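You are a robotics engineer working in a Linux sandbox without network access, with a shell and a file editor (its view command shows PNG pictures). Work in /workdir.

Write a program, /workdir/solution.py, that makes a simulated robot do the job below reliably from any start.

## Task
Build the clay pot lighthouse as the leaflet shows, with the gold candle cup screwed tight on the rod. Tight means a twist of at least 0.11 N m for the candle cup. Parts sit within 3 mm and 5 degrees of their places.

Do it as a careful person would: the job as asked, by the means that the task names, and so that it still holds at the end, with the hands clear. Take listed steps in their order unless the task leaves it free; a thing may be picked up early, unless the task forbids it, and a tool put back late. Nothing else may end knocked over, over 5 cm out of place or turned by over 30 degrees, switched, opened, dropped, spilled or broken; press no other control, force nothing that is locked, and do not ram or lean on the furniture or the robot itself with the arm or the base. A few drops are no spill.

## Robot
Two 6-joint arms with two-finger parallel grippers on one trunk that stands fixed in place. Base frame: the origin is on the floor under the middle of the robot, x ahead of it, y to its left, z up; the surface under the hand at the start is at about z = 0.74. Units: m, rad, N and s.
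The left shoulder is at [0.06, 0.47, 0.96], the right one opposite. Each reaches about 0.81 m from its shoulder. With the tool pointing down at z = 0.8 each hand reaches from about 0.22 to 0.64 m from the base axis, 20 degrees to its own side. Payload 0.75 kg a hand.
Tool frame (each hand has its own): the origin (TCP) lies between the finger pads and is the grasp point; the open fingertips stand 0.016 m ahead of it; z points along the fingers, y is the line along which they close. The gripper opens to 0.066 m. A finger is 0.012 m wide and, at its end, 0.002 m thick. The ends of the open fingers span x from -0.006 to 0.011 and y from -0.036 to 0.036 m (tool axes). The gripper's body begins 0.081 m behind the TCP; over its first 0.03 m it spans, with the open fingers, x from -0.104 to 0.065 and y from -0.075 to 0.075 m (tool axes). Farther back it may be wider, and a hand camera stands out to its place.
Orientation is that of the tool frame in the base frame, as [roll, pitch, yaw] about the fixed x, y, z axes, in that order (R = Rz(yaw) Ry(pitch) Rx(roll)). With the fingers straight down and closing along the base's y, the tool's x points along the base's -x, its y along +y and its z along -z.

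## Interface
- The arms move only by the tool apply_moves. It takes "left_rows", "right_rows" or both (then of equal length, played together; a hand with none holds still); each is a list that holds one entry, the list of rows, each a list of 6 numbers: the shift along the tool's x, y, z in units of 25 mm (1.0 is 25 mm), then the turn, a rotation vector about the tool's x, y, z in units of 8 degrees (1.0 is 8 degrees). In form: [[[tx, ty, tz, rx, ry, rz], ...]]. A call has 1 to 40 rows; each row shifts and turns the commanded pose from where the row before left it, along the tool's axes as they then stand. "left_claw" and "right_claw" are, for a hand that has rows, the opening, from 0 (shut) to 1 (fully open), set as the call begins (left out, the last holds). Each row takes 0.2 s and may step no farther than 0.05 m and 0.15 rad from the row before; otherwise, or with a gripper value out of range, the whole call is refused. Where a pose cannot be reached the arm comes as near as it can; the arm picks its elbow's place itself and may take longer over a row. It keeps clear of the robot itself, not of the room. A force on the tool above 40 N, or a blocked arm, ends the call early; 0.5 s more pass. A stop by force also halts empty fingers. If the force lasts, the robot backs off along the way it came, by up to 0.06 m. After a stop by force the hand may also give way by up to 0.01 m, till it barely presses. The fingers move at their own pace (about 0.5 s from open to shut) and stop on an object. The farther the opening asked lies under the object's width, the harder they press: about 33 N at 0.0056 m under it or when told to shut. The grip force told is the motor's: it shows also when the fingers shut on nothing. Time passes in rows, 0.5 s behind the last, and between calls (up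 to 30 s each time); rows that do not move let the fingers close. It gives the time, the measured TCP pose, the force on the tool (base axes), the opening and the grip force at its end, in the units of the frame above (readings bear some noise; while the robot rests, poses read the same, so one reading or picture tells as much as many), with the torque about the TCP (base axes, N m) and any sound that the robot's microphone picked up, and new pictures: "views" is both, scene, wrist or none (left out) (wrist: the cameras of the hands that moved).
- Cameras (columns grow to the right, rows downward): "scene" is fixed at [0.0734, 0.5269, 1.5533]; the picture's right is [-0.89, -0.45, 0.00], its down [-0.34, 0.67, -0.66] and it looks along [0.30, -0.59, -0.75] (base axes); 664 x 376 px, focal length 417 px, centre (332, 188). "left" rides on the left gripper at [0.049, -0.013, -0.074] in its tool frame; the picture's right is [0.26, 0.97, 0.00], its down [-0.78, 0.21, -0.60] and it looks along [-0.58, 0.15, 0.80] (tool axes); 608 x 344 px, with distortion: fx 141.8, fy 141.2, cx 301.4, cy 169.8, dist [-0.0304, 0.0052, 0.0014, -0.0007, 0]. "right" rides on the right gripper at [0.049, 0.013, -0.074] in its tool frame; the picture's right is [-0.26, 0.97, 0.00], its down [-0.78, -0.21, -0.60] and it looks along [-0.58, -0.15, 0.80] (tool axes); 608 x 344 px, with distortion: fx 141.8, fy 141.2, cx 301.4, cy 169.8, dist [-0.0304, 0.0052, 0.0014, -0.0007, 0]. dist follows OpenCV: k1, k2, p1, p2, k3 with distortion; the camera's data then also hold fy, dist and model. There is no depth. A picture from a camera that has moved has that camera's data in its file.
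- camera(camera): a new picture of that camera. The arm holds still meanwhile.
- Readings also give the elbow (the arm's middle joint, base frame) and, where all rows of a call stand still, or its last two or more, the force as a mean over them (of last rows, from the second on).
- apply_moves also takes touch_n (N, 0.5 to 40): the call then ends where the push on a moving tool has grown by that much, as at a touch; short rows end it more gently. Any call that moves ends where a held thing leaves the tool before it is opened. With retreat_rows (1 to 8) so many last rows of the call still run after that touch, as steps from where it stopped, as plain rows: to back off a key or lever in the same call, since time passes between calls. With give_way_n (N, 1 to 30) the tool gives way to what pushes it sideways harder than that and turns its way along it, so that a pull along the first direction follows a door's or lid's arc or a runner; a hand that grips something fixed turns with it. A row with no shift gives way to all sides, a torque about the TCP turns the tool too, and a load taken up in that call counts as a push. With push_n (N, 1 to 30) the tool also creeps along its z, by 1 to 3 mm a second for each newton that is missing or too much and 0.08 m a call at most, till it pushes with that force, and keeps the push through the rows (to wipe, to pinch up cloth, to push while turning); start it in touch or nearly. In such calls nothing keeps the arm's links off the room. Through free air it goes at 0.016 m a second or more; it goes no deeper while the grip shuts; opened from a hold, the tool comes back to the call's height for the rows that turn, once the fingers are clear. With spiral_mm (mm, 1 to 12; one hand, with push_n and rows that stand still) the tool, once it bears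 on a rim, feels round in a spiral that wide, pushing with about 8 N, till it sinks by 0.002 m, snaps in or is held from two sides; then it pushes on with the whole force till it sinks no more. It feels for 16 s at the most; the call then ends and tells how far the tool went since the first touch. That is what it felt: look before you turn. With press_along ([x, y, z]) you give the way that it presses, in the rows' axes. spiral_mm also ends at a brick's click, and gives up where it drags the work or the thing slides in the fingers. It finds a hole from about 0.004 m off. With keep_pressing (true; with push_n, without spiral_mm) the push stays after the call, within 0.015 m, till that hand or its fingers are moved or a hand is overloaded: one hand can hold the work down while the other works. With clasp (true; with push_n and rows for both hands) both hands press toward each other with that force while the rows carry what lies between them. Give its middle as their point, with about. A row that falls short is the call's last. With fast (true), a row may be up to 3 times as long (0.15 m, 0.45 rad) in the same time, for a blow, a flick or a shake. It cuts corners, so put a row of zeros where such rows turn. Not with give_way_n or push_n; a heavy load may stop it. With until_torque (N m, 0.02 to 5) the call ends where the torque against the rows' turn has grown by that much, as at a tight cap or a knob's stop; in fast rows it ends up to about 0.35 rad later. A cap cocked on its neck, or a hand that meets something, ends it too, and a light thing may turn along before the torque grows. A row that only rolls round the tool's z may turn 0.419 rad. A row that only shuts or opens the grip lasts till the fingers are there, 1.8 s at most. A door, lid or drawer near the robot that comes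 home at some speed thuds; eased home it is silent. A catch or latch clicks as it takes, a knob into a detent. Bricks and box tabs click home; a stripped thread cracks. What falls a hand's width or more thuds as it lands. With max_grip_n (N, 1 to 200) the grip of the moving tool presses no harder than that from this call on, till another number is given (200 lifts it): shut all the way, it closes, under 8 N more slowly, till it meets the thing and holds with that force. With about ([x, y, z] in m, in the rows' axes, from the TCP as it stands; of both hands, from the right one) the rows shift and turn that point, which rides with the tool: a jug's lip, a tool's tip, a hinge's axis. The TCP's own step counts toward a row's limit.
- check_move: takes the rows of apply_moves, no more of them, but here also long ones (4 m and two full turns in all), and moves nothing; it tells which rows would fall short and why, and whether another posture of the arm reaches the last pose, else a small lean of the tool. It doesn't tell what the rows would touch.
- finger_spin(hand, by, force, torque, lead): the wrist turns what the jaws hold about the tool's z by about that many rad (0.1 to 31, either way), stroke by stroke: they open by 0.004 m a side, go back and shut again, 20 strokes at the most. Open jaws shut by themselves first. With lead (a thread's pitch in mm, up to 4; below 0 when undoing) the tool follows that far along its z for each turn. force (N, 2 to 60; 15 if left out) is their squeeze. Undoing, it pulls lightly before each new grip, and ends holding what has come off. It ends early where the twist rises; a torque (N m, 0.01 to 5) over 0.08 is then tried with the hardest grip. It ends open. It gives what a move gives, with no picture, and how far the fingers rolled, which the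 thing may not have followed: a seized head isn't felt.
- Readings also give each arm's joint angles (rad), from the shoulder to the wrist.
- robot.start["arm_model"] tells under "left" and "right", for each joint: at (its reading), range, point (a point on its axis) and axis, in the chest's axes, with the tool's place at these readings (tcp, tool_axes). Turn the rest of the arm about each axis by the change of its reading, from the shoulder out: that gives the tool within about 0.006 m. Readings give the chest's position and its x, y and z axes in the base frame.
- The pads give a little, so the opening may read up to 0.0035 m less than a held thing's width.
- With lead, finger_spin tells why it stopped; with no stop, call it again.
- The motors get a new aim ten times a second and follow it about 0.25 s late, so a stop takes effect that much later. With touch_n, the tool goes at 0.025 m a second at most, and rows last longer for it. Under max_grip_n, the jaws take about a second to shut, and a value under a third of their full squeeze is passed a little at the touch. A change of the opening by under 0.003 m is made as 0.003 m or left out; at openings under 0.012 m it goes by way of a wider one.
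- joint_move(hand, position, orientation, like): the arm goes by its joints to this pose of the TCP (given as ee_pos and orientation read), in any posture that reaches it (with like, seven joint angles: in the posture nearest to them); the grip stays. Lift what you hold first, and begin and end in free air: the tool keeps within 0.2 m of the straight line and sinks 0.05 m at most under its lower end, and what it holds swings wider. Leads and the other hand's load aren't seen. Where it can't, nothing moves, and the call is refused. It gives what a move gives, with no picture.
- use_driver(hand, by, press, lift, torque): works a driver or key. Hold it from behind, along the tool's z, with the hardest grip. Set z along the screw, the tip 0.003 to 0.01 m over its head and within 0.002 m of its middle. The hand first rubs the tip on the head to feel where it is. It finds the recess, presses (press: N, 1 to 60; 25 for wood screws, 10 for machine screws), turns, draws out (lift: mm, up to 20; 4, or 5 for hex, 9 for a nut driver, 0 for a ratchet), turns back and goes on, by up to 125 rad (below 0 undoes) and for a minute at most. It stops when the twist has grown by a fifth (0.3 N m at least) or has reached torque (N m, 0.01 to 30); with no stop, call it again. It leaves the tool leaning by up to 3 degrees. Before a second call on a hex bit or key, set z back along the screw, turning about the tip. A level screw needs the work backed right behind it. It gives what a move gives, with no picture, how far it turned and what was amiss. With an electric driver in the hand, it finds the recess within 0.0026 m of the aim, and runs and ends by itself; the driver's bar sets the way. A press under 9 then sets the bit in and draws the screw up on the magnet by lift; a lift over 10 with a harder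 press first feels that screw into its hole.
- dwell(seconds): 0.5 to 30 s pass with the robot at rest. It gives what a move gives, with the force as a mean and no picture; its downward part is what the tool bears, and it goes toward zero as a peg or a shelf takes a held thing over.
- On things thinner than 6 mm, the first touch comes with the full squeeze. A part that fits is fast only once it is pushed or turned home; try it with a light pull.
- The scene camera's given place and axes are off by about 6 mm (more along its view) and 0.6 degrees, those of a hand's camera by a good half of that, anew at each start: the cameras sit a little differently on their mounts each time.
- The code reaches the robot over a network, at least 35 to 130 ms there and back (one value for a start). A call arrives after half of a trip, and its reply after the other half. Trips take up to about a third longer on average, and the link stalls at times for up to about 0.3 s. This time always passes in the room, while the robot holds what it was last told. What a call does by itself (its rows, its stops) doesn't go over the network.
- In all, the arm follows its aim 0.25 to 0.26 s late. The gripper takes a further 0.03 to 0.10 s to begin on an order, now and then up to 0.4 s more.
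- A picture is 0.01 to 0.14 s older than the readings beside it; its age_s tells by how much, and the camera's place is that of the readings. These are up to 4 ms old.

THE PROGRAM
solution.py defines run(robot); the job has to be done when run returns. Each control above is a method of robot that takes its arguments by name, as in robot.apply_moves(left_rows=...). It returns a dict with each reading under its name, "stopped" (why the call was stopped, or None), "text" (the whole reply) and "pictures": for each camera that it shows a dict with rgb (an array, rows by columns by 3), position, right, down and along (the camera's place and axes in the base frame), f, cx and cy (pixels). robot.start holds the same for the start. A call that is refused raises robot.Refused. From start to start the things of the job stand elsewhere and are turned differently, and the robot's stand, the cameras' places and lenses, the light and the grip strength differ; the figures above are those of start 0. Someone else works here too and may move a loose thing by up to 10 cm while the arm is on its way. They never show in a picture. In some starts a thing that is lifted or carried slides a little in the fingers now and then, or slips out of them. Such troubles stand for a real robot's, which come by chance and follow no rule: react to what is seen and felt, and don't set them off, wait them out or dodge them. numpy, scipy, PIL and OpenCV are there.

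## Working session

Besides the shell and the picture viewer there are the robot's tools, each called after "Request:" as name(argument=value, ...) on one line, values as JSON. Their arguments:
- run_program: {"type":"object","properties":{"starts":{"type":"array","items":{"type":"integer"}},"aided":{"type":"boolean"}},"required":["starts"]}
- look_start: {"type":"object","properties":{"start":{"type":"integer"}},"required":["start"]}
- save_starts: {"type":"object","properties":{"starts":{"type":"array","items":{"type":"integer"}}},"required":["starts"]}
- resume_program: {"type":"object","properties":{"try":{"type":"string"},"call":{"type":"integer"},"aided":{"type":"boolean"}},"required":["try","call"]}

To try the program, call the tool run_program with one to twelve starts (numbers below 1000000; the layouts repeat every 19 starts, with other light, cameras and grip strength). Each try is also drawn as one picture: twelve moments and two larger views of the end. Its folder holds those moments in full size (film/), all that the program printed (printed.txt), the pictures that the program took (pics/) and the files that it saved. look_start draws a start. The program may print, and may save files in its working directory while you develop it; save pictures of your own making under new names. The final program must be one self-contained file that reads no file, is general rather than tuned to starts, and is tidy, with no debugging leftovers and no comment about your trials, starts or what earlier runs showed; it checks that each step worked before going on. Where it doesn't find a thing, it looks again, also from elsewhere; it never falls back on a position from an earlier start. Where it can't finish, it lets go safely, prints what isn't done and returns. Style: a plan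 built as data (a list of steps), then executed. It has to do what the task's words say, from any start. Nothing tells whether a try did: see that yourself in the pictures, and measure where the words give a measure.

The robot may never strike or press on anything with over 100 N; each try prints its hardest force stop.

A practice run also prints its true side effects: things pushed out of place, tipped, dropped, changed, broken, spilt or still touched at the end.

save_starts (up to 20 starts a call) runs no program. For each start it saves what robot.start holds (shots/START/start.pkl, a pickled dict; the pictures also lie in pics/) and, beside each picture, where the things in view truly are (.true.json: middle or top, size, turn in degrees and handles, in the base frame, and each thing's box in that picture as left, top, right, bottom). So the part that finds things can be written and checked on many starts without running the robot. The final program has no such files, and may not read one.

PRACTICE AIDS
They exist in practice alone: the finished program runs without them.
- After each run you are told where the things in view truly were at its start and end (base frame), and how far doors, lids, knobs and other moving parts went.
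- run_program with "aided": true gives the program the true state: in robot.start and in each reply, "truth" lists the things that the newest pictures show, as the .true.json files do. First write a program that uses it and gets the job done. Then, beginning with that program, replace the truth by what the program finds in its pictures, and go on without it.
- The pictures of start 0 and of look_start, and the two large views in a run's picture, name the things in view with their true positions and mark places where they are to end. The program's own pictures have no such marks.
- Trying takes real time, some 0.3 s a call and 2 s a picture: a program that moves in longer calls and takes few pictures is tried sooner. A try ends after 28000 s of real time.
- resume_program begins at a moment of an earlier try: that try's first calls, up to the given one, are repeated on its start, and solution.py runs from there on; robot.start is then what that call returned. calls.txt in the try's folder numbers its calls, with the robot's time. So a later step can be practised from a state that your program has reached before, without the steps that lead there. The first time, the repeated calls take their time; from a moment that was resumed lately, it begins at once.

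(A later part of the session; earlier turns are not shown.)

```bash
cd /workdir; cat > dev/lib1.py <<'E'
import numpy as np, pickle, time
from scipy.spatial.transform import Rotation as Rot
np.set_printoptions(precision=4,suppress=True,linewidth=200)
DOWN=np.diag([-1.,1,-1])
def rz(a): c,s=np.cos(a),np.sin(a); return np.array([[c,-s,0],[s,c,0],[0,0,1.]])
def ry(a): c,s=np.cos(a),np.sin(a); return np.array([[c,0,s],[0,1.,0],[-s,0,c]])
def rx(a): c,s=np.cos(a),np.sin(a); return np.array([[1.,0,0],[0,c,-s],[0,s,c]])
SH={'left':np.array([0.06,0.47,0.96]),'right':np.array([0.06,-0.47,0.96])}
SG={'left':-1,'right':1}
LO=np.array([-3.05,-1.81,0.30,-3.05,-1.83,-3.05]);HI=np.array([3.05,1.22,3.1,3.05,2.19,3.05])
L1=np.hypot(0.0596,0.3);A1=np.arctan2(0.0596,0.3)
def fk(h,q):
    s=SG[h];R=rz(s*q[0])@ry(q[1]);p=SH[h]+R@[0.0596,0,0.3];R=R@ry(q[2]);p=p+R@[0,0,0.3]
    R=R@rz(s*q[3])@ry(q[4])@rz(s*q[5]);return p+R[:,2]*0.2,R
def ik(h,p,R,check=True):
    s=SG[h];w=np.array(p)-0.2*R[:,2]-SH[h];pan=np.arctan2(w[1],w[0]);r=np.hypot(w[0],w[1]);d=np.linalg.norm(w)
    c=(d*d-L1*L1-0.09)/(0.6*L1)
    if abs(c)>1: return None
    e=np.arccos(c);q2=np.arctan2(r,w[2])-np.arctan2(0.3*np.sin(e),L1+0.3*np.cos(e))-A1;q3=e+A1
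    M=(rz(pan)@ry(q2+q3)).T@R
    b=np.arccos(np.clip(M[2,2],-1,1));a=np.arctan2(M[1,2],M[0,2]);c=np.arctan2(M[2,1],-M[2,0])
    if abs(a)>np.pi/2+0.6: a=(a+2*np.pi)%(2*np.pi)-np.pi;c=(c+2*np.pi)%(2*np.pi)-np.pi;b=-b
    q=np.array([s*pan,q2,q3,s*a,b,s*c])
    return q if not check or np.all((q>=LO)&(q<=HI)) else None
def tool(az,tilt): return rz(az)@ry(-tilt)@DOWN
def bearing(h,p): return np.arctan2(p[1]-SH[h][1],p[0]-SH[h][0])
SHORT={'lighthouse base':'base','large red pot':'red','medium white pot':'white','small blue pot':'blue','gallery saucer':'saucer','battery candle':'candle','lantern tube':'tube','lighthouse roof':'roof','candle cup':'cup','lighthouse project board':'board','lighthouse leaflet':'leaf'}
class Bot:
    def __init__(s,robot):
        s.r=robot; s.last=robot.start; s.log=[]; s.T={}
        s.cmd={h:s.pose(h) for h in('left','right')}
        s.rec('start',robot.start)
    def rec(s,tag,r):
        if 'left_ee_pos' in r: s.last=r
        tr=r.get('truth',[])
        if isinstance(tr,dict): tr=tr.get('things',[])
        for t in tr:
            if t['name'] in SHORT: s.T[SHORT[t['name']]]=t
        s.log.append((tag,dict(r),{h:(s.cmd[h][0].copy(),s.cmd[h][1].copy()) for h in s.cmd}))
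        return r
    def pose(s,h,r=None):
        r=r or s.last
        return np.array(r[h+'_ee_pos']),Rot.from_euler('xyz',r[h+'_orientation']).as_matrix()
    def q(s,h): return np.array(s.last[h+'_joint angles'])[[0,1,3,4,5,6]]
    def rows(s,h,p,R,step=0.03,rstep=0.12,pad=0):
        p0,R0=s.cmd[h]; p=np.array(p,float)
        w=Rot.from_matrix(R0.T@R).as_rotvec()
        n=int(max(1,np.ceil(np.linalg.norm(p-p0)/step),np.ceil(np.linalg.norm(w)/rstep)))
        rows=[];Rc=R0
        for i in range(n):
            rows.append([*(Rc.T@(p-p0)/n/0.025),*(w/n/np.radians(8))]); Rc=Rc@Rot.from_rotvec(w/n).as_matrix()
            if ik(h,p0+(p-p0)*(i+1)/n,Rc) is None and (i==n-1 or ik(h,p0+(p-p0)*(i+1)/n,Rc,False) is None): return None
        return [[float(v) for v in r] for r in rows]+[[0.]*6]*pad
    def move(s,h,p,R=None,claw=None,step=0.03,pad=0,tag='move',**kw):
        R=s.cmd[h][1] if R is None else R
        rows=s.rows(h,p,R,step,pad=pad)
        if rows is None: print(tag,'unreachable',p); return None
        if claw is not None: kw[h+'_claw']=claw
        for i in range(0,len(rows),40):
            r=s.r.apply_moves(**{h+'_rows':[rows[i:i+40]]},**kw)
        s.cmd[h]=(np.array(p,float),R)
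        s.rec(tag,r)
        q,Q=s.pose(h)
        print(tag,h,'cmd',np.round(p,4),'err',np.round((q-p)*1e3,1),'rot',np.round(np.degrees(Rot.from_matrix(Q@R.T).as_rotvec()),1),'F',r[h+'_contact_force'],'w',r[h+'_width'],r['stopped'] or '',[ (k,v) for k,v in r.items() if 'reach' in k or 'sound' in k or 'hear' in k] or '')
        return r
    def cam(s,c,tag='cam'): return s.rec(tag,s.r.camera(camera=c))
    def save(s): pickle.dump(s.log,open('log.pkl','wb'))
E
cat dev/lib1.py > solution.py; cat >> solution.py <<'E'
def run(robot):
    b=Bot(robot)
    D=np.radians
    try:
        print(robot.start['truth'])
        home={h:(np.array([0.33,0.38*-SG[h],1.0]),tool(0,0)) for h in SH}
        for h in SH: b.move(h,*home[h],views='both',pad=1)
        for n in ['red','cup','tube','base','blue','white','saucer','roof','candle']:
            t=b.T[n];c=np.array(t['centre']);top=t['foot_top_z'][1]
            h='left' if c[1]>0 else 'right'
            az=bearing(h,c)
            b.move(h,[c[0]-0.02*np.cos(az),c[1]-0.02*np.sin(az),0.98],tool(az,D(20)),views='wrist',pad=1,tag=n)
            for tilt,da,dist in((0,0,0.05),(0,0,0.022),(25,0,0.03),(25,30,0.03),(25,-30,0.03),(45,0,0.04)):
                R=tool(az+D(da),D(tilt))
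                b.move(h,np.array([c[0],c[1],top])-dist*R[:,2],R,views='wrist',pad=1,tag=n)
            b.move(h,[c[0]-0.02*np.cos(az),c[1]-0.02*np.sin(az),0.98],tool(az,D(20)),tag='up')
            if n=='tube': b.move(h,*home[h])
        for h in SH:
            b.move(h,*home[h])
            for cl in(0.8,0.6,0.4,0.2,0,1): b.move(h,*home[h],claw=cl,pad=3,views='wrist',tag='claw')
    finally:
        b.save()
E
python3 - <<'E'
import sys; sys.path.insert(0,'/workdir/dev')
from lib1 import *
L=pickle.load(open('/workdir/runs/003_start0/log.pkl','rb'))
for tag,r,c in L[:9]:
  for h in('left',):
    q=np.array(r[h+'_joint angles'])[[0,1,3,4,5,6]]
    p,R=fk(h,q);R2=Rot.from_euler('xyz',r[h+'_orientation']).as_matrix()
    print((p-r[h+'_ee_pos'])*1e3,Rot.from_matrix(R@R2.T).as_rotvec(),ik(h,r[h+'_ee_pos'],R2,False)-q)
E
```

```text
[ 0.1368  0.0003 -0.3258] [-0.0001  0.0002 -0.0015] [ 0.0004 -0.0001 -0.001  -0.0002  0.0011  0.0019]
[ 0.1368 -0.0997 -0.3258] [-0.0001  0.0002 -0.0015] [ 0.0002 -0.0004 -0.0005 -0.0002  0.0009  0.0018]Traceback (most recent call last):
  File "<stdin>", line 8, in <module>
TypeError: unsupported operand type(s) for -: 'NoneType' and 'float'
```

Request:
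run_program(starts=[2], aided=true)

```text
start 2: the program ran to its end; ended at 154 s after 89 calls; force stops 6, the hardest at 90 N; side effects: none; picture: runs/004_start2/film.png
truly, at the start (base frame, m): lighthouse base middle [0.425, -0.042, 0.83], turned -91.0 degrees; large red pot middle [0.504, 0.202, 0.777], turned 145.0 degrees; medium white pot middle [0.358, -0.183, 0.773], turned -37.0 degrees; small blue pot middle [0.308, -0.061, 0.769], turned 45.0 degrees; gallery saucer middle [0.47, -0.197, 0.755], turned 23.0 degrees; battery candle middle [0.532, -0.391, 0.756], turned 174.0 degrees; lantern tube middle [0.391, 0.116, 0.779], turned 28.0 degrees; lighthouse roof middle [0.414, -0.384, 0.761], turned -23.0 degrees; candle cup middle [0.402, 0.251, 0.751], turned -112.0 degrees; lighthouse project board middle [0.505, -0.043, 0.744], turned -91.0 degrees; lighthouse leaflet middle [0.678, -0.046, 0.882], turned -91.0 degrees
truly, at the end (base frame, m): lighthouse base middle [0.435, -0.062, 0.83], turned -92.0 degrees; large red pot middle [0.517, 0.181, 0.777], turned 145.0 degrees; medium white pot middle [0.353, -0.198, 0.773], turned -49.0 degrees; small blue pot middle [0.318, -0.078, 0.769], turned 44.0 degrees; gallery saucer middle [0.48, -0.238, 0.755], turned 37.0 degrees; battery candle middle [0.532, -0.391, 0.756], turned 174.0 degrees; lantern tube middle [0.408, 0.096, 0.779], turned 27.0 degrees; lighthouse roof middle [0.419, -0.413, 0.761], turned -21.0 degrees; candle cup middle [0.419, 0.264, 0.751], turned -128.0 degrees; teal t-shirt middle [0.478, -0.588, 0.772], its own corners (two of the hem, then the upper outer ends) [[0.453, -0.616, 0.741], [0.464, -0.557, 0.741], [0.448, -0.498, 0.741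], [0.523, -0.633, 0.741]], the middle of its top edge [0.493, -0.565, 0.801], 19% lying open; lighthouse project board middle [0.515, -0.065, 0.744], turned -92.0 degrees; door lever middle [0.872, 0.562, 1.021], turned to -0.0 degrees (shut 0.0, open 40.0)
truly, parts that move: door lever turns from 0 (shut) to 40 (open) degrees: -0 at the start, -0 to -0 on the way, -0 at the end
t cmd [ 0.532 -0.391  0.823] err [-3.2  9.7 16. ] rot [ 20.9 -25.1 -13.6] F [-6.2, -0.2, 1.7] w 0.066  
candle right cmd [ 0.532 -0.391  0.795] err [ 7.7 18.3 20.6] rot [ 20.9 -24.5 -13.6] F [-5.9, -0.6, 3.5] w 0.066  
candle right cmd [ 0.5195 -0.3931  0.8002] err [13.3 21.4 18.3] rot [ 21.  -25.1 -13.6] F [0.7, -0.4, 2.9] w 0.066  
candle right cmd [ 0.5222 -0.3991  0.8002] err [ 6.7 22.6 13.3] rot [ 20.9 -24.5 -13.8] F [-5.7, 0.5, 3.8] w 0.066  
candle right cmd [ 0.5201 -0.3866  0.8002] err [ 4.6 17.2  1.3] rot [ 20.1 -23.  -13.7] F [-1.5, -0.3, -3.5] w 0.066  
candle right cmd [ 0.5041 -0.3957  0.8013] err [14.7 28.1 10.9] rot [ 21.4 -25.1 -13.4] F [2.4, 1.4, 1.8] w 0.066  
up right cmd [ 0.5123 -0.3943  0.98  ] err [-72.7 -27.7 -29.6] rot [ 21.  -23.7 -13.8] F [1.0, 1.4, -2.5] w 0.066  
move left cmd [0.33 0.38 1.  ] err [168.8 -69.7  -2.5] rot [  9.1 -12.5 -63.4] F [-0.2, 0.4, 0.7] w 0.066  
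claw left cmd [0.33 0.38 1.  ] err [168.7 -69.6  -2.4] rot [  9.1 -12.5 -63.4] F [-3.5, 1.1, -2.1] w 0.053  
claw left cmd [0.33 0.38 1.  ] err [168.7 -70.   -2.4] rot [  8.9 -12.5 -63.3] F [1.3, -0.8, 1.8] w 0.04  
claw left cmd [0.33 0.38 1.  ] err [168.6 -69.8  -2.3] rot [  8.9 -12.4 -63.3] F [-2.8, 2.0, -1.6] w 0.026  
claw left cmd [0.33 0.38 1.  ] err [168.5 -69.7  -2.1] rot [  8.9 -12.4 -63.3] F [-2.7, 1.7, -1.6] w 0.013  
claw left cmd [0.33 0.38 1.  ] err [168.8 -69.2  -3. ] rot [  9.1 -12.4 -63.3] F [-2.5, 2.0, -1.5] w 0.0  
claw left cmd [0.33 0.38 1.  ] err [168.5 -69.4  -2.9] rot [  9.  -12.4 -63.2] F [-3.6, 1.1, -1.6] w 0.0657  
move right cmd [ 0.33 -0.38  1.  ] err [ 10.5  -9.2 -69.4] rot [ 20.1 -32.9 -11. ] F [6.8, 0.6, -1.0] w 0.066  [('right hand out of reach, approached as far as the arm can', 'row 5 (row 5: joint 6 at its end (1 is at the shoulder); short by 0.019 m and 0.035 rad)')]
claw right cmd [ 0.33 -0.38  1.  ] err [  9.9  -8.8 -69.5] rot [ 20.1 -32.8 -11. ] F [6.5, 0.6, -1.8] w 0.053  
claw right cmd [ 0.33 -0.38  1.  ] err [  9.6  -8.7 -69.7] rot [ 20.1 -32.8 -11. ] F [5.2, 1.4, -1.9] w 0.04  
claw right cmd [ 0.33 -0.38  1.  ] err [  9.   -8.7 -70. ] rot [ 20.1 -32.8 -11. ] F [5.5, 1.5, -0.5] w 0.026  
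claw right cmd [ 0.33 -0.38  1.  ] err [  8.8  -8.7 -70.1] rot [ 20.1 -32.8 -11. ] F [5.4, 2.0, -1.3] w 0.013  
claw right cmd [ 0.33 -0.38  1.  ] err [  8.5  -8.7 -70.3] rot [ 20.1 -32.8 -11. ] F [5.1, 1.9, -1.5] w 0.0  
claw right cmd [ 0.33 -0.38  1.  ] err [  7.7  -8.6 -70.6] rot [ 20.1 -32.4 -11.1] F [1.9, 1.6, -2.5] w 0.0654
```

```bash
cd /workdir; tail -n +2 runs/004_start2/printed.txt | cut -c1-260 | head -62
```

```text
move left cmd [0.33 0.38 1.  ] err [ 1.6 -1.9 -1.2] rot [-0.1  0.8 -0.1] F [6.6, -3.4, 1.1] w 0.066  
move right cmd [ 0.33 -0.38  1.  ] err [ 2.2 -0.1 -4. ] rot [ 0.   0.9 -0.1] F [6.6, 3.1, 2.3] w 0.066  
red left cmd [0.4869 0.2123 0.98  ] err [-0.7  3.   1.2] rot [-0.1  0.5  0.2] F [-6.0, 4.8, -1.0] w 0.066  
red left cmd [0.504 0.202 0.855] err [0.1 1.  2.6] rot [-0.3 -0.1  0. ] F [-9.1, 6.6, -0.2] w 0.066  
red left cmd [0.504 0.202 0.827] err [ 2.6 -1.3  7.1] rot [-0.5 -0.3  0. ] F [2.6, -0.8, 3.4] w 0.066  
red left cmd [0.4931 0.2086 0.8322] err [ -1.5   0.3 -11.8] rot [0.5 1.5 0.1] F [7.8, -4.1, -3.6] w 0.066  
red left cmd [0.4913 0.2022 0.8322] err [-1.3  0.6  1.9] rot [-0.4  0.1  0.2] F [-5.8, 5.2, 1.2] w 0.066  
red left cmd [0.4979 0.2131 0.8322] err [-2.6 -1.8  2.5] rot [-0.4  0.1  0.1] F [-7.8, 3.4, 1.0] w 0.066  
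red left cmd [0.4798 0.2166 0.8333] err [ 3.1 -2.  -8.8] rot [ 3.   3.7 -5.7] F [6.4, -3.3, -4.6] w 0.066  [('left hand out of reach, approached as far as the arm can', "row 6 (row 6: the arm can't take that pose from this posture; short by 0.003 m and 0.087 r
up left cmd [0.4869 0.2123 0.98  ] err [  -4.     2.9 -153.3] rot [-11.4 -17.2  -5.2] F [6.0, -2.5, -4.5] w 0.066  [('left hand out of reach, approached as far as the arm can', "row 1 (row 1: the arm can't take that pose from this posture; short by 0.026 m and
cup left cmd [0.3852 0.2618 0.98  ] err [   7.4    7.1 -188.6] rot [-11.  -16.9  -5.2] F [3.9, -4.0, -5.4] w 0.066  
cup left cmd [0.402 0.251 0.813] err [ 28.5  -2.4 -51.3] rot [-19.7 -30.6  -5.1] F [1.9, -0.3, 1.8] w 0.066 stopped in row 5 (left hand): the force on the tool passed its limit at 90 N (the readings are from after the stop); the commanded pose is now the measu
cup left cmd [0.402 0.251 0.785] err [ 33.9  -3.7 -23.9] rot [-19.9 -31.3  -5. ] F [-1.2, 1.5, 3.3] w 0.066 stopped in row 2 (left hand): the force on the tool passed its limit at 48 N (the readings are from after the stop); the commanded pose is now the measu
cup left cmd [0.3913 0.2578 0.7902] err [ 44.9 -10.3 -24.1] rot [-11.8 -18.4  -5.2] F [0.7, -2.2, 3.6] w 0.066  [('left hand out of reach, approached as far as the arm can', 'row 2 (row 2: joint 6 at its end (1 is at the shoulder); short by 0.003 m and 0.052 r
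cup left cmd [0.3893 0.2516 0.7902] err [ 47.3  -1.9 -24.3] rot [ -8.3 -20.6 -27.3] F [3.7, -0.5, 2.6] w 0.066  [('left hand out of reach, approached as far as the arm can', 'row 2 (row 2: joint 4, 6 at its end (1 is at the shoulder); short by 0.003 m and 0.08
cup left cmd [0.3962 0.2623 0.7902] err [ 45.8 -14.2 -18. ] rot [ -9.3 -20.3 -27.1] F [-5.9, -2.2, 12.4] w 0.066  
cup left cmd [0.3782 0.2663 0.7913] err [ 67.4  -7.  -20.4] rot [  6.6 -15.7 -44.9] F [0.3, 2.1, 8.3] w 0.066  [('left hand out of reach, approached as far as the arm can', 'row 3 (row 3: joint 6 at its end (1 is at the shoulder); short by 0.004 m and 0.087 ra
up left cmd [0.3852 0.2618 0.98  ] err [  5.   -7.8 -46.5] rot [  6.6 -13.1 -44.8] F [0.6, 0.5, -4.9] w 0.066  
tube left cmd [0.3904 0.1127 0.98  ] err [-98.3  34.1 -66.3] rot [  7.2 -14.6 -45. ] F [-3.7, 5.2, -0.2] w 0.066  
tube left cmd [0.404 0.098 0.86 ] err [-78.   29.2 -60. ] rot [  6.7 -14.8 -45. ] F [-3.2, 5.8, 1.5] w 0.066  
tube left cmd [0.404 0.098 0.832] err [-73.2  29.9 -58.4] rot [  7.1 -14.6 -45.3] F [-3.7, 5.6, 3.5] w 0.066  
tube left cmd [0.3954 0.1073 0.8372] err [-61.6  27.4 -59.2] rot [  6.8 -14.8 -44.8] F [5.1, -3.5, 1.4] w 0.0654  
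tube left cmd [0.3919 0.1018 0.8372] err [-60.   33.2 -59.3] rot [  9.5 -13.1 -63.5] F [2.7, -0.7, -0.7] w 0.066  [('left hand out of reach, approached as far as the arm can', "row 3 (row 3: the arm can't take that pose from this posture; short by 0.001 m and 
tube left cmd [0.4012 0.1104 0.8372] err [-62.3  21.4 -55.4] rot [  9.7 -13.2 -63.4] F [-6.3, 4.9, 1.2] w 0.066  
tube left cmd [0.3848 0.1188 0.8383] err [-43.7  30.7 -58.1] rot [ 10.1 -13.2 -63.6] F [2.6, -2.4, -1.3] w 0.066  
up left cmd [0.3904 0.1127 0.98  ] err [-92.1  30.7 -75. ] rot [ 10.1 -11.4 -63.3] F [0.4, 1.2, -4.1] w 0.066  
move left cmd [0.33 0.38 1.  ] err [166.3 -70.6  -2.5] rot [  8.9 -13.  -63.7] F [-7.7, 2.6, -3.5] w 0.066  
base right cmd [ 0.4215 -0.0757  0.98  ] err [ 0.9 -3.8 -5.8] rot [-0.6  0.8 -0.5] F [-3.8, -6.0, -0.2] w 0.066  
base right cmd [ 0.435 -0.061  0.96 ] err [ 1.1 -2.2 -6. ] rot [-0.3  0.4 -0.4] F [-10.4, -11.0, -3.3] w 0.066  
base right cmd [ 0.435 -0.061  0.932] err [ 1.8 -1.6 -6.7] rot [-0.3  0.4 -0.4] F [4.0, 3.3, 3.4] w 0.066  
base right cmd [ 0.4264 -0.0703  0.9372] err [  1.3  -2.3 -23.5] rot [-1.9  1.9 -0.1] F [7.5, 7.2, -1.0] w 0.066  
base right cmd [ 0.4323 -0.0734  0.9372] err [ 0.5 -3.  -5.9] rot [-0.6  0.5 -0.1] F [-7.8, -6.1, 0.0] w 0.066  
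base right cmd [ 0.4229 -0.0648  0.9372] err [ 1.4 -3.9 -5.1] rot [-0.3  0.8  0.1] F [-5.8, -8.4, -1.2] w 0.066  
base right cmd [ 0.4159 -0.0818  0.9383] err [  0.9  -1.7 -20.4] rot [-1.8  1.9 -0. ] F [5.3, 6.8, -1.8] w 0.066  
up right cmd [ 0.4215 -0.0757  0.98  ] err [ 0.2 -4.4 -6.8] rot [-0.5  0.3 -0.4] F [-5.9, -6.0, -1.7] w 0.066  
blue right cmd [ 0.308  -0.0947  0.98  ] err [  3.4  -1.1 -14.9] rot [-1.7  1.4 -0.3] F [6.0, 7.5, -0.4] w 0.066  
blue right cmd [ 0.319 -0.078  0.839] err [ 0.2 -4.2 -3.4] rot [-0.3  0.3 -0.2] F [-4.9, -7.4, 1.0] w 0.066  
blue right cmd [ 0.319 -0.078  0.811] err [ 2.1 -1.7  0.1] rot [ 0.   0.  -0.2] F [0.9, 1.6, 2.8] w 0.066  
blue right cmd [ 0.312  -0.0886  0.8162] err [  0.1  -6.5 -16.8] rot [-2.1  1.3 -0.1] F [4.5, 6.2, -4.5] w 0.066  
blue right cmd [ 0.3182 -0.0907  0.8162] err [-0.6 -4.3 -3.8] rot [-0.6  0.5 -0. ] F [-5.1, -5.5, 1.7] w 0.066  
blue right cmd [ 0.3077 -0.0837  0.8162] err [ 1.6 -4.8 -2.7] rot [-0.4  0.3 -0. ] F [-2.3, -6.0, 2.0] w 0.066  
blue right cmd [ 0.3034 -0.1016  0.8173] err [ -0.8  -4.  -14.5] rot [-2.4  0.4 -0.3] F [2.5, 5.8, -4.1] w 0.066  
up right cmd [ 0.308  -0.0947  0.98  ] err [ -0.1  -5.5 -46.1] rot [3.  1.3 0.5] F [-0.7, 0.1, -5.3] w 0.066  [('right hand out of reach, approached as far as the arm can', 'row 6 (row 6: joint 4, 6 at its end (1 is at the shoulder); short by 0.027 m and 0.087
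white right cmd [ 0.351  -0.2132  0.98  ] err [  4.2  -2.3 -48. ] rot [3.8 1.  0.6] F [6.8, 5.4, -0.1] w 0.066  
white right cmd [ 0.366 -0.2    0.847] err [  4.6   6.1 -38.5] rot [ 4.6 -0.1  0.2] F [-4.8, -5.6, 1.5] w 0.066  
white right cmd [ 0.366 -0.2    0.819] err [  5.4   9.5 -36.3] rot [ 4.6 -0.2  0.2] F [-1.4, -1.4, 3.6] w 0.066  
white right cmd [ 0.3565 -0.2084  0.8242] err [  7.9   9.8 -41.2] rot [ 4.6 -0.2  0.8] F [6.9, 3.6, 1.2] w 0.066  
white right cmd [ 0.362  -0.212   0.8242] err [  2.4   9.7 -37.7] rot [ 4.7 -0.1  0.2] F [-4.4, -2.0, 3.5] w 0.066  
white right cmd [ 0.3536 -0.2025  0.8242] err [ 11.5   6.2 -40.1] rot [ 5.6 -1.7 24.5] F [5.2, 3.1, 0.5] w 0.066  [('right hand out of reach, approached as far as the arm can', 'row 6 (row 6: joint 6 at its end (1 is at the shoulder); short by 0.001 m and 0.05
white right cmd [ 0.3448 -0.2187  0.8253] err [ 19.3  22.7 -41.1] rot [-7.1 14.9 -4.4] F [4.1, 4.2, 1.7] w 0.066  [('right hand out of reach, approached as far as the arm can', "row 1 (row 1: the arm can't take that pose from this posture; short by 0.002 m and
up right cmd [ 0.351  -0.2132  0.98  ] err [  15.5   14.7 -177.4] rot [ 4.2  2.1 -5.1] F [-1.8, -0.3, -4.9] w 0.066  [('right hand out of reach, approached as far as the arm can', 'row 2 (row 2: joint 6 at its end (1 is at the shoulder); short by 0.018 m and 0
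saucer right cmd [ 0.4609 -0.2264  0.98  ] err [  16.6    5.5 -166.6] rot [ 5.8  1.2 -4.5] F [-5.9, -2.8, 1.4] w 0.066  
saucer right cmd [ 0.478 -0.216  0.811] err [  9.4   2.8 -38.9] rot [ 13.3 -12.3  -5.5] F [6.9, 3.8, 2.5] w 0.0657 stopped in row 4 (right hand): the force on the tool passed its limit at 42 N (the readings are from after the stop); the commanded pose is now t
saucer right cmd [ 0.478 -0.216  0.783] err [ 22.    9.7 -10.5] rot [ 14.5 -14.2  -5.9] F [-12.1, -7.0, 22.6] w 0.0657  
saucer right cmd [ 0.4672 -0.2226  0.7882] err [ 34.4  14.2 -15.3] rot [ 9.  -5.4 -4.6] F [-0.4, -5.3, 20.3] w 0.066  [('right hand out of reach, approached as far as the arm can', "row 3 (row 3: the arm can't take that pose from this posture; short by 0.003 m
saucer right cmd [ 0.4719 -0.2271  0.7882] err [ 26.   13.2 -19.4] rot [ 8.9 -4.6 -4.8] F [-10.4, -6.0, 19.4] w 0.0657  
saucer right cmd [ 0.4653 -0.2163  0.7882] err [ 38.   13.7 -14. ] rot [ 8.  -8.4 21.8] F [6.0, 2.1, 14.4] w 0.0657  [('right hand out of reach, approached as far as the arm can', 'row 6 (row 6: joint 6 at its end (1 is at the shoulder); short by 0.002 m and 0
saucer right cmd [ 0.4538 -0.2307  0.7893] err [ 49.1  28.4 -15.1] rot [ 0.7 11.7 -7. ] F [7.5, 1.1, 14.7] w 0.0657  [('right hand out of reach, approached as far as the arm can', "row 1 (row 1: the arm can't take that pose from this posture; short by 0.003 m 
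up right cmd [ 0.4609 -0.2264  0.98  ] err [  33.2   14.  -206. ] rot [ 8.7 -1.8 -8.2] F [-1.0, 0.8, -1.0] w 0.0657  [('right hand out of reach, approached as far as the arm can', 'row 2 (row 2: joint 6 at its end (1 is at the shoulder); short by 0.019 m and 0
roof right cmd [ 0.3946 -0.3887  0.98  ] err [  24.1   42.7 -218.2] rot [10.4 -4.  -6.3] F [4.8, 11.3, 7.5] w 0.0645  
roof right cmd [ 0.414 -0.384  0.832] err [  6.9  37.9 -69.2] rot [ 14.7 -23.4 -10. ] F [-7.2, -2.0, 11.3] w 0.0657 stopped in row 2 (right hand): the force on the tool passed its limit at 52 N (the readings are from after the stop); the commanded pose is now 
roof right cmd [ 0.414 -0.384  0.804] err [  7.8  38.6 -41.4] rot [ 14.7 -23.9  -9.8] F [-1.0, -2.6, 5.5] w 0.066 stopped in row 2 (right hand): the force on the tool passed its limit at 61 N (the readings are from after the stop); the commanded pose is now th
```

View /workdir/runs/004_start2/film.png

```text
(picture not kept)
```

```bash
cd /workdir; python3 - <<'E'
s=open('dev/lib1.py').read()
a=s.index('def ik(');b=s.index('def tool(')
s=s[:a]+'''def ik(h,p,R,check=True):
    s=SG[h];w=np.array(p)-0.2*R[:,2]-SH[h];pan=np.arctan2(w[1],w[0]);r=np.hypot(w[0],w[1]);d=np.linalg.norm(w)
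    c=(d*d-L1*L1-0.09)/(0.6*L1)
    if abs(c)>1:
        if check: return None
        c=1
    e=np.arccos(c);q2=np.arctan2(r,w[2])-np.arctan2(0.3*np.sin(e),L1+0.3*np.cos(e))-A1;q3=e+A1
    M=(rz(pan)@ry(q2+q3)).T@R
    b=np.arccos(np.clip(M[2,2],-1,1));a=np.arctan2(M[1,2],M[0,2]);c=np.arctan2(M[2,1],-M[2,0])
    q=np.array([s*pan,q2,q3,s*a,b,s*c])
    return q if not check or np.all((q>=LO)&(q<=HI)) else None
'''+s[b:]
s=s.replace("LO=np.array([-3.05,-1.81,0.30,-3.05,-1.83,-3.05]);HI=np.array([3.05,1.22,3.1,3.05,2.19,3.05])","LO=np.array([-3.0,-1.75,0.34,-1.5,0.25,-3.0]);HI=np.array([3.0,1.2,3.0,1.5,2.15,3.0])")
a=s.index('    def rows(');b=s.index('    def cam(')
s=s[:a]+'''    def rows(s,h,poses):
        p0,R0=s.cmd[h];rows=[]
        for p,R in poses:
            rows.append([float(v) for v in(*(R0.T@(p-p0)/0.025),*(Rot.from_matrix(R0.T@R).as_rotvec()/np.radians(8)))]);p0,R0=p,R
        return rows
    def path(s,h,p,R,step=0.03,rstep=0.12,joint=False):
        p0,R0=s.cmd[h]; p=np.array(p,float)
        q1=ik(h,p,R)
        if q1 is None: return None
        w=Rot.from_matrix(R0.T@R).as_rotvec()
        n=int(max(1,np.ceil(np.linalg.norm(p-p0)/step),np.ceil(np.linalg.norm(w)/rstep)))
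        if joint:
            q0=ik(h,p0,R0,False);n=int(max(n*1.25,np.ceil(abs(q1-q0).max()/0.15)))
            return [fk(h,q0+(q1-q0)*(i+1)/n) for i in range(n)]
        P=[(p0+(p-p0)*(i+1)/n,R0@Rot.from_rotvec(w*(i+1)/n).as_matrix()) for i in range(n)]
        return None if any(ik(h,*x) is None for x in P) else P
    def play(s,h,P,claw=None,pad=0,tag='move',**kw):
        if claw is not None: kw[h+'_claw']=claw
        P=list(P)+[P[-1]]*pad
        for i in range(0,len(P),40):
            r=s.r.apply_moves(**{h+'_rows':[s.rows(h,P[i:i+40])]},**kw)
            s.cmd[h]=P[i:i+40][-1]
            odd=r['stopped'] or [v for k,v in r.items() if 'reach' in k]
            if odd: s.cmd[h]=s.pose(h,r);break
        s.rec(tag,r)
        p,R=P[-1];q,Q=s.pose(h)
        print(tag,h,'cmd',np.round(p,4),'err',np.round((q-p)*1e3,1),'dq',np.round(1e3*(s.q(h)-ik(h,p,R,False))),'F',r[h+'_contact_force'],'w',r[h+'_width'],odd or '',[ (k,v) for k,v in r.items() if 'sound' in k or 'hear' in k] or '')
        return r
    def move(s,h,p,R=None,step=0.03,joint=False,**kw):
        R=s.cmd[h][1] if R is None else R
        P=s.path(h,p,R,step,joint=joint)
        if P is None: print(kw.get('tag'),'unreachable',p); return None
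        return s.play(h,P,**kw)
'''+s[b:]
open('dev/lib1.py','w').write(s)
E
cat dev/lib1.py > solution.py; cat >> solution.py <<'E'
def run(robot):
    b=Bot(robot)
    D=np.radians
    try:
        home={h:(np.array([0.33,0.38*-SG[h],1.0]),tool(0,0)) for h in SH}
        for h in SH: b.move(h,*home[h],views='both',pad=1,joint=True)
        for n in ['red','cup','tube','base','blue','white','saucer','roof','candle']:
            t=b.T[n];c=np.array(t['centre']);top=t['foot_top_z'][1]
            h='left' if c[1]>0 else 'right'
            az=bearing(h,c)
            up=([c[0]-0.03*np.cos(az),c[1]-0.03*np.sin(az),0.97],tool(az,D(15)))
            b.move(h,*up,views='wrist',pad=1,tag=n,joint=True)
            for tilt,da,dist in((0,0,0.07),(0,0,0.032),(0,60,0.032),(0,-60,0.032),(20,0,0.035),(20,30,0.035),(20,-30,0.035),(32,0,0.045)):
                R=tool(az+D(da),D(tilt))
                b.move(h,np.array([c[0],c[1],top+(0.015 if n=='base' else 0)])-dist*R[:,2],R,views='wrist',pad=2,tag=n)
            b.move(h,*up,tag='up',joint=True)
            if n=='tube': b.move(h,*home[h],joint=True)
        rng=np.random.default_rng(0)
        for h in SH:
            b.move(h,*home[h],joint=True)
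            for cl in(0.8,0.6,0.4,0.2,0,1): b.move(h,*home[h],claw=cl,pad=3,views='wrist',tag='claw')
        h='right'
        q=ik(h,[0.42,-0.08,0.97],tool(0.8,D(20)))
        b.move(h,*fk(h,q),joint=True)
        for amp in (0.002,0.005):
          for sg in (1,-1,1):
            for k in range(8):
                q=q+sg*amp*np.array([1,1,1,1,1,1]);b.play(h,[fk(h,q)],tag='step')
        for k in range(4): b.rec('dwell',robot.dwell(seconds=1));print(b.q(h),b.pose(h)[0])
    finally:
        b.save()
E
```

```text
(no output)
```

Request:
run_program(starts=[2], aided=true)

```text
start 2: the program ran to its end; ended at 289 s after 152 calls; force stops 0; side effects: none; picture: runs/005_start2/film.png
truly, at the start (base frame, m): lighthouse base middle [0.425, -0.042, 0.83], turned -91.0 degrees; large red pot middle [0.504, 0.202, 0.777], turned 145.0 degrees; medium white pot middle [0.358, -0.183, 0.773], turned -37.0 degrees; small blue pot middle [0.308, -0.061, 0.769], turned 45.0 degrees; gallery saucer middle [0.47, -0.197, 0.755], turned 23.0 degrees; battery candle middle [0.532, -0.391, 0.756], turned 174.0 degrees; lantern tube middle [0.391, 0.116, 0.779], turned 28.0 degrees; lighthouse roof middle [0.414, -0.384, 0.761], turned -23.0 degrees; candle cup middle [0.402, 0.251, 0.751], turned -112.0 degrees; lighthouse project board middle [0.505, -0.043, 0.744], turned -91.0 degrees; lighthouse leaflet middle [0.678, -0.046, 0.882], turned -91.0 degrees
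truly, at the end (base frame, m): lighthouse base middle [0.425, -0.042, 0.83], turned -91.0 degrees; large red pot middle [0.504, 0.202, 0.777], turned 145.0 degrees; medium white pot middle [0.358, -0.183, 0.773], turned -37.0 degrees; small blue pot middle [0.308, -0.061, 0.769], turned 45.0 degrees; gallery saucer middle [0.47, -0.197, 0.755], turned 23.0 degrees; battery candle middle [0.532, -0.391, 0.756], turned 174.0 degrees; lantern tube middle [0.391, 0.116, 0.779], turned 28.0 degrees; lighthouse roof middle [0.414, -0.384, 0.761], turned -23.0 degrees; candle cup middle [0.402, 0.251, 0.751], turned -112.0 degrees; lighthouse project board middle [0.505, -0.043, 0.744], turned -91.0 degrees; lighthouse leaflet middle [0.678, -0.046, 0.882], turned -91.0 degrees
 0.5, 3.0] w 0.0654  
step right cmd [ 0.3775 -0.075   0.9233] err [0.6 0.3 8. ] dq [ -2. -12.  -6.   3.   7.  -7.] F [0.3, -1.4, 1.3] w 0.0654  
step right cmd [ 0.3732 -0.0748  0.919 ] err [1.2 0.9 9.1] dq [ -0. -13.  -6.  -2.   2.  -7.] F [1.1, 1.1, 2.2] w 0.0654  
step right cmd [ 0.3775 -0.075   0.9233] err [-3.2  1.   4.5] dq [ 5. -8.  1.  3.  8. -2.] F [1.1, 1.1, 1.6] w 0.0654  
step right cmd [ 0.3818 -0.0752  0.9277] err [-5.1 -0.5  0.1] dq [ 5. -3.  4.  8. 12. -0.] F [-4.4, -4.8, -0.9] w 0.0654  
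step right cmd [ 0.386  -0.0754  0.9321] err [-5.2 -1.7 -3.6] dq [ 6.  2.  8.  1. 11.  3.] F [-4.5, -3.9, -1.2] w 0.0654  
step right cmd [ 0.3903 -0.0758  0.9365] err [-5.4 -2.  -7.4] dq [ 4.  7. 13.  4.  8. -6.] F [-2.7, -3.2, -2.3] w 0.0654  
step right cmd [ 0.3945 -0.0762  0.941 ] err [-4.7 -1.1 -8.1] dq [ 4. 12.  5.  4. 11. -5.] F [-1.7, -2.2, -2.1] w 0.0654  
step right cmd [ 0.3987 -0.0766  0.9456] err [ -4.5  -0.5 -10.3] dq [ 4. 17.  3.  5.  9. -3.] F [1.0, 1.0, -2.2] w 0.0654  
step right cmd [ 0.4029 -0.0771  0.9502] err [ -4.7  -1.3 -14.2] dq [ 3. 22.  8.  5.  7. -2.] F [0.2, 0.3, -2.7] w 0.0654  
step right cmd [ 0.407  -0.0777  0.9548] err [ -4.1  -0.9 -15.7] dq [ 3. 27.  5.  8.  8. -0.] F [2.4, 2.8, -2.1] w 0.0654  
step right cmd [ 0.4029 -0.0771  0.9502] err [ -0.7  -0.6 -11.1] dq [-0. 22.  1.  1.  2. -7.] F [6.6, 8.1, 0.5] w 0.0654  
step right cmd [ 0.3987 -0.0766  0.9456] err [ 0.2 -0.1 -6.6] dq [-0. 15. -4. -0.  2. -8.] F [5.5, 5.5, 0.6] w 0.0654  
step right cmd [ 0.3945 -0.0762  0.941 ] err [ 0.9  0.5 -2.6] dq [ -1.  10.  -7.  -0.   4. -13.] F [1.5, 3.2, -0.5] w 0.0654  
step right cmd [ 0.3903 -0.0758  0.9365] err [1.3 0.9 1.1] dq [  1.   5. -10.  -3.   4.  -4.] F [2.7, 3.8, 1.3] w 0.0654  
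step right cmd [ 0.386  -0.0754  0.9321] err [ 0.4 -0.6  1.6] dq [-1. -0. -5. -3.  8. -8.] F [0.1, 0.0, 0.7] w 0.0654  
step right cmd [ 0.3818 -0.0752  0.9277] err [ 0.  -0.5  2.7] dq [ -1.  -5.   1.  -1.   3. -11.] F [0.6, -1.2, 0.4] w 0.0654  
step right cmd [ 0.3775 -0.075   0.9233] err [ 1.5 -0.1  6.5] dq [ -2. -10.  -4.   1.   3.  -5.] F [-0.2, -0.7, 1.8] w 0.0654  
step right cmd [ 0.3732 -0.0748  0.919 ] err [1.6 0.4 9. ] dq [ -0. -13.  -6.  -4.   5.  -5.] F [0.4, 1.2, 3.6] w 0.0654  
[0.887 0.428 1.433 0.04  1.089 0.086] [ 0.3736 -0.0746  0.9269]
[0.887 0.428 1.433 0.04  1.089 0.086] [ 0.3734 -0.0749  0.9262]
[0.887 0.429 1.435 0.04  1.089 0.086] [ 0.3731 -0.075   0.9257]
[0.887 0.429 1.435 0.04  1.089 0.086] [ 0.3729 -0.075   0.9253]
```

```bash
cd /workdir; cat runs/005_start2/printed.txt | sed 's/cmd \[[^]]*\]//; s/ w 0.06.*//' | cut -c1-130 | sed -n '1,45p;100,135p'
python3 - <<'E'
import pickle, numpy as np, cv2
L=pickle.load(open('/workdir/runs/005_start2/log.pkl','rb'))
for n in ['red','cup','tube','base','blue','white','saucer','roof','candle']:
    ims=[]
    for i,(tag,r,c) in enumerate(L):
        if tag==n and r.get('pictures'):
            im=list(r['pictures'].values())[0]['rgb'][:,:,::-1].copy(); cv2.putText(im,str(i),(5,25),0,0.8,(0,0,255),2);ims.append(im)
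    while len(ims)<9: ims.append(ims[0]*0)
    cv2.imwrite(f'/workdir/tmp/v_{n}.png',np.vstack([np.hstack(ims[j:j+3]) for j in(0,3,6)]))
E
```

```text
move left  err [ 2.2 -2.5 -2.3] dq [ -1.  21. -10.   9.   4.  -4.] F [6.6, -3.3, 1.1]
move right  err [ 1.8 -0.1 -3.2] dq [ -8.  19.  -7.   9.   4. -11.] F [6.5, 3.0, 2.3]
red left  err [-3.4  2.7  0. ] dq [ -4. -11.  16.   9.   1.  -2.] F [-6.2, 5.0, -1.0]
red left  err [-0.6  0.6  1.4] dq [-2. -6.  7.  7. -3. -5.] F [-10.5, 5.9, -1.9]
red left  err [ 2.7 -1.7  6.6] dq [ -2.  -5. -14.   7.   9.  -5.] F [1.6, -1.4, 1.8]
red left  err [ 1.8 -1.3  4.7] dq [ -2.  -1. -14.   7.   9. -12.] F [-2.5, 2.6, 1.1]
red left  err [ 1.5 -0.9  2.8] dq [-2.  1. -9.  5.  4. -4.] F [-5.3, 1.5, 1.4]
red left  err [ -0.9   1.  -11.6] dq [ -4.  29. -13.   9.  10. -12.] F [8.2, -4.1, -2.6]
red left  err [-0.3  0.4  1.9] dq [ -4.  -5.   3.  15.  -2. -13.] F [-6.5, 4.8, 0.4]
red left  err [-2.  -1.7  1.6] dq [ 3. -3.  1.  2.  3.  2.] F [-7.0, 4.1, -0.4]
red left  err [ -0.5   1.3 -10.4] dq [ -4.  25.  -9.  17.   9. -17.] F [6.8, -3.6, -3.6]
up left  err [ -1.6   0.1 -14.6] dq [-2. 26.  7.  9. -1. -2.] F [-1.1, 0.8, -4.5]
cup left  err [ 1.6 -0.3 -4.3] dq [ -6.  20. -10.   9.   7.  -7.] F [7.2, -3.0, 1.2]
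cup left  err [-3.5  0.4  2. ] dq [  1. -12.  13.   7.  -1.  -7.] F [-6.1, 4.3, 2.2]
cup left  err [ 0.8 -2.4  4. ] dq [ 1. -7. -3.  9.  4. -7.] F [-0.7, 0.8, 2.3]
cup left  err [ 0.7 -2.3  3.7] dq [  1.  -7.  -5.   9.   4. -10.] F [-3.0, 2.3, 1.4]
cup left  err [ 0.8 -2.5  3.4] dq [ 1. -5. -5.  9.  6. -5.] F [-3.8, 2.1, 0.7]
cup left  err [-0.4  0.2 -5.7] dq [ -6.  20.  -9.  38.   5. -37.] F [6.2, -2.9, -2.9]
cup left  err [-0.1  0.1  2.4] dq [ -2. -10.   7.   8.  -5.  -9.] F [-4.0, 5.1, 1.6]
cup left  err [-1.3 -2.   2.9] dq [  3.  -8.   3.  15.   3. -13.] F [-4.0, 1.2, 1.7]
cup unreachable [0.3819 0.2639 0.8012]
up left  err [ -0.1   2.8 -10.6] dq [-11.  18.  14.  10. -14. -14.] F [0.0, 1.2, -4.9]
tube left  err [0.1 0.8 2.9] dq [-4. -6.  1.  5.  0.  3.] F [-4.9, 6.8, -1.8]
tube left  err [0.7 0.1 1.6] dq [ 0. -4.  0.  0. -1. -0.] F [-7.0, 8.3, -0.6]
tube left  err [ 3.1 -2.4  5.5] dq [  0.  -4. -14.   0.   7.  -0.] F [0.8, -1.8, 3.3]
tube left  err [ 2.3 -1.8  4.8] dq [  0.  -4. -12.   2.   7.  -2.] F [0.7, -0.2, 1.5]
tube left  err [ 1.2 -1.1  3. ] dq [-2. -2. -7.  2.  5.  2.] F [-0.7, 0.4, 1.4]
tube left  err [ 0.3  1.2 -8.5] dq [  0.  25. -11.  -5.   9.   7.] F [6.0, -6.4, -1.7]
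tube left  err [0.5 1.6 2.6] dq [ -2. -10.   7.   0.  -2.  -5.] F [-3.2, 6.6, 0.4]
tube left  err [-1.4  0.2  2.1] dq [ 4. -8.  7. -7. -1.  5.] F [-5.6, 4.0, 0.1]
tube unreachable [0.3747 0.1334 0.8482]
up left  err [ -0.7   2.8 -13.3] dq [-4. 20. 13.  2. -6. -3.] F [-0.4, -0.6, -4.5]
move left  err [ 4.2 -2.1 -2.6] dq [ -3.  19.  -9.   7.  -8. -10.] F [5.7, -2.6, 1.3]
base right  err [-1.1 -3.   2.3] dq [ -3. -10.   9.  -0.   5.   5.] F [-6.8, -7.1, -2.3]
base unreachable [ 0.425 -0.042  0.995]
base right  err [-0.6 -0.6  2.8] dq [-1. -7.  5. -0.  1.  3.] F [-10.8, -12.2, -4.4]
base right  err [0.1 0.3 2.5] dq [  1.   1. -11.  -0.   8.   3.] F [-0.9, -3.2, 0.5]
base right  err [0.6 0.5 2.4] dq [  1.  15. -37.  -2.  24.  -2.] F [0.5, -0.1, 2.0]
base right  err [ -0.3   1.8 -16.5] dq [  4.  40. -14.  -7.  11.   9.] F [6.5, 8.6, 0.5]
base right  err [-1.5 -0.2  1.1] dq [ 4. -5.  6. -8. -0.  7.] F [-6.4, -6.5, -2.0]
base right  err [-0.1 -2.   2.3] dq [-4. -8.  6.  4. -2. -3.] F [-5.5, -8.7, -1.3]
base right  err [ -0.6   1.1 -14.3] dq [ 2. 30. -5. -3.  2.  7.] F [6.7, 7.6, -0.9]
up right  err [-2.1 -1.6  2.6] dq [  2. -10.   9.  -3.   1.   0.] F [-6.3, -6.9, -2.6]
blue right  err [  1.8  -0.  -10.4] dq [-1. 29. -9. -7. 11.  2.] F [4.5, 7.5, 0.8]
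blue right  err [ 0.4 -1.3  3.2] dq [-1. -7.  2. -3.  3. -0.] F [-4.7, -7.7, 0.2]
claw left  err [ 1.2 -0.1  0. ] dq [ -6.   3.  -0.   9.  -4. -10.] F [-1.2, 0.4, -1.1]
move right  err [ 4.3  1.9 -1.1] dq [ -4.  21. -14.  10.   1. -11.] F [6.4, 2.2, 0.5]
claw right  err [ 1.8  2.1 -1.1] dq [ -1.  19. -12.  10.   8. -10.] F [4.2, 1.2, -1.4] w 0.053  
claw right  err [ 1.6  2.2 -1.1] dq [ -3.  17. -12.  10.   8. -10.] F [4.1, 1.8, -0.4] w 0.04  
claw right  err [ 1.5  1.9 -1.1] dq [ -1.  17. -12.   9.   8. -10.] F [5.5, 1.0, 1.4] w 0.026  
claw right  err [ 1.3  2.  -1.1] dq [ -1.  17. -10.  10.   8. -10.] F [4.8, 2.6, 0.8] w 0.013  
claw right  err [ 1.2  2.2 -1. ] dq [ -1.  15. -10.  10.   8. -10.] F [3.9, 2.5, -0.5] w 0.0  
claw right  err [ 1.4  1.6 -0.8] dq [ -3.  15. -10.  10.  10. -11.] F [-1.3, -1.1, -0.8]
move right  err [-3.8 -3.6  3.4] dq [ -0. -15.  14.   2.   9.   5.] F [-6.4, -6.9, -1.6]
step right  err [-2.3 -1.9  5. ] dq [  2. -15.   8.  -2.   5.  -0.] F [-3.3, -4.2, 0.5]
step right  err [-2.  -1.3  5.4] dq [  1. -14.   6.   1.   5.  -2.] F [-3.6, -4.6, -0.3]
step right  err [-2.  -0.2  5.3] dq [  3. -12.   3.  -3.   3.  -1.] F [-3.2, -3.3, 0.7]
step right  err [-1.6 -0.1  6.2] dq [  3. -14.   4.   1.   1.  -1.] F [1.4, 1.6, 2.5]
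step right  err [-1.4 -0.7  4. ] dq [ 2. -9.  2. -1.  6. -3.] F [-3.2, -4.9, -0.5]
step right  err [-0.8 -0.3  6. ] dq [ -0. -11.   0.   3.   4.  -5.] F [-2.8, -2.6, 0.9]
step right  err [-1.9 -0.6  4.2] dq [ 2. -6. -2.  1. 12. -3.] F [-5.9, -5.9, -1.4]
step right  err [-0.8 -0.4  6.1] dq [ 1. -8. -4. -2. 10. -2.] F [-0.7, -1.1, 2.6]
step right  err [-2.4 -0.   4. ] dq [ 3. -6. -2. -0. 12. -0.] F [-3.1, -2.7, -0.3]
step right  err [-2.8  0.5  2.4] dq [ 4. -4.  0.  2.  9.  2.] F [0.5, 1.7, 2.3]
step right  err [-3.2 -0.6  0.3] dq [ 2. -2.  2.  4. 11. -1.] F [-2.1, -2.5, -1.4]
step right  err [-3.8  0.6 -0.9] dq [ 4. -0.  4.  7.  6. -6.] F [0.0, -1.1, -0.8]
step right  err [-4.2 -0.3 -3. ] dq [ 3.  2.  4.  9. 10. -8.] F [-0.1, -0.6, 0.0]
step right  err [-4.1 -1.  -4.6] dq [ 5.  4.  6.  1. 10. -6.] F [-0.9, -2.4, -2.0]
step right  err [-3.6 -0.  -5.2] dq [ 5.  6.  7.  1.  5. -4.] F [0.4, 1.5, -0.2]
step right  err [-3.9 -0.5 -6.4] dq [ 5.  8.  7.  3.  9. -5.] F [-3.7, -4.9, -3.5]
step right  err [-1.8 -0.6 -3.9] dq [ 2.  6.  3.  1.  5. -9.] F [1.7, 2.6, 0.7]
step right  err [-0.9 -0.1 -2. ] dq [ -0.   4.   1.   5.   3. -11.] F [3.4, 4.4, 2.2]
step right  err [-0.4 -0.  -0.1] dq [  1.   2.  -1.   1.   3. -11.] F [1.8, 1.6, -0.3]
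step right  err [0.2 0.7 1.4] dq [ 1. -0. -3. -1.  1. -3.] F [3.6, 3.2, 2.5]
step right  err [0.3 0.3 2.9] dq [-1. -2. -3.  4.  2. -5.] F [1.8, 3.0, 3.1]
step right  err [0.5 0.2 3.7] dq [-0. -4. -3. -0.  2. -3.] F [1.1, 1.4, 0.9]
step right  err [0.3 0.2 4.1] dq [ 2. -6.  0. -2. -0. -3.] F [1.6, 3.0, 2.2]
step right  err [-0.8  0.5  4.4] dq [ 1. -8.  1.  1. -2. -4.] F [1.1, 1.5, 1.4]
step right  err [-1.9 -0.3  6.4] dq [  2. -12.  -2.   3.   9.  -3.] F [-0.5, -0.5, 2.1]
step right  err [-0.4  0.4  6.5] dq [ -0. -10.  -4.   2.   5.  -5.] F [-1.1, -2.7, 0.9]
step right  err [-0.3  0.6  6.9] dq [  2. -11.  -3.  -2.   6.  -5.] F [-1.7, -2.9, 0.7]
```

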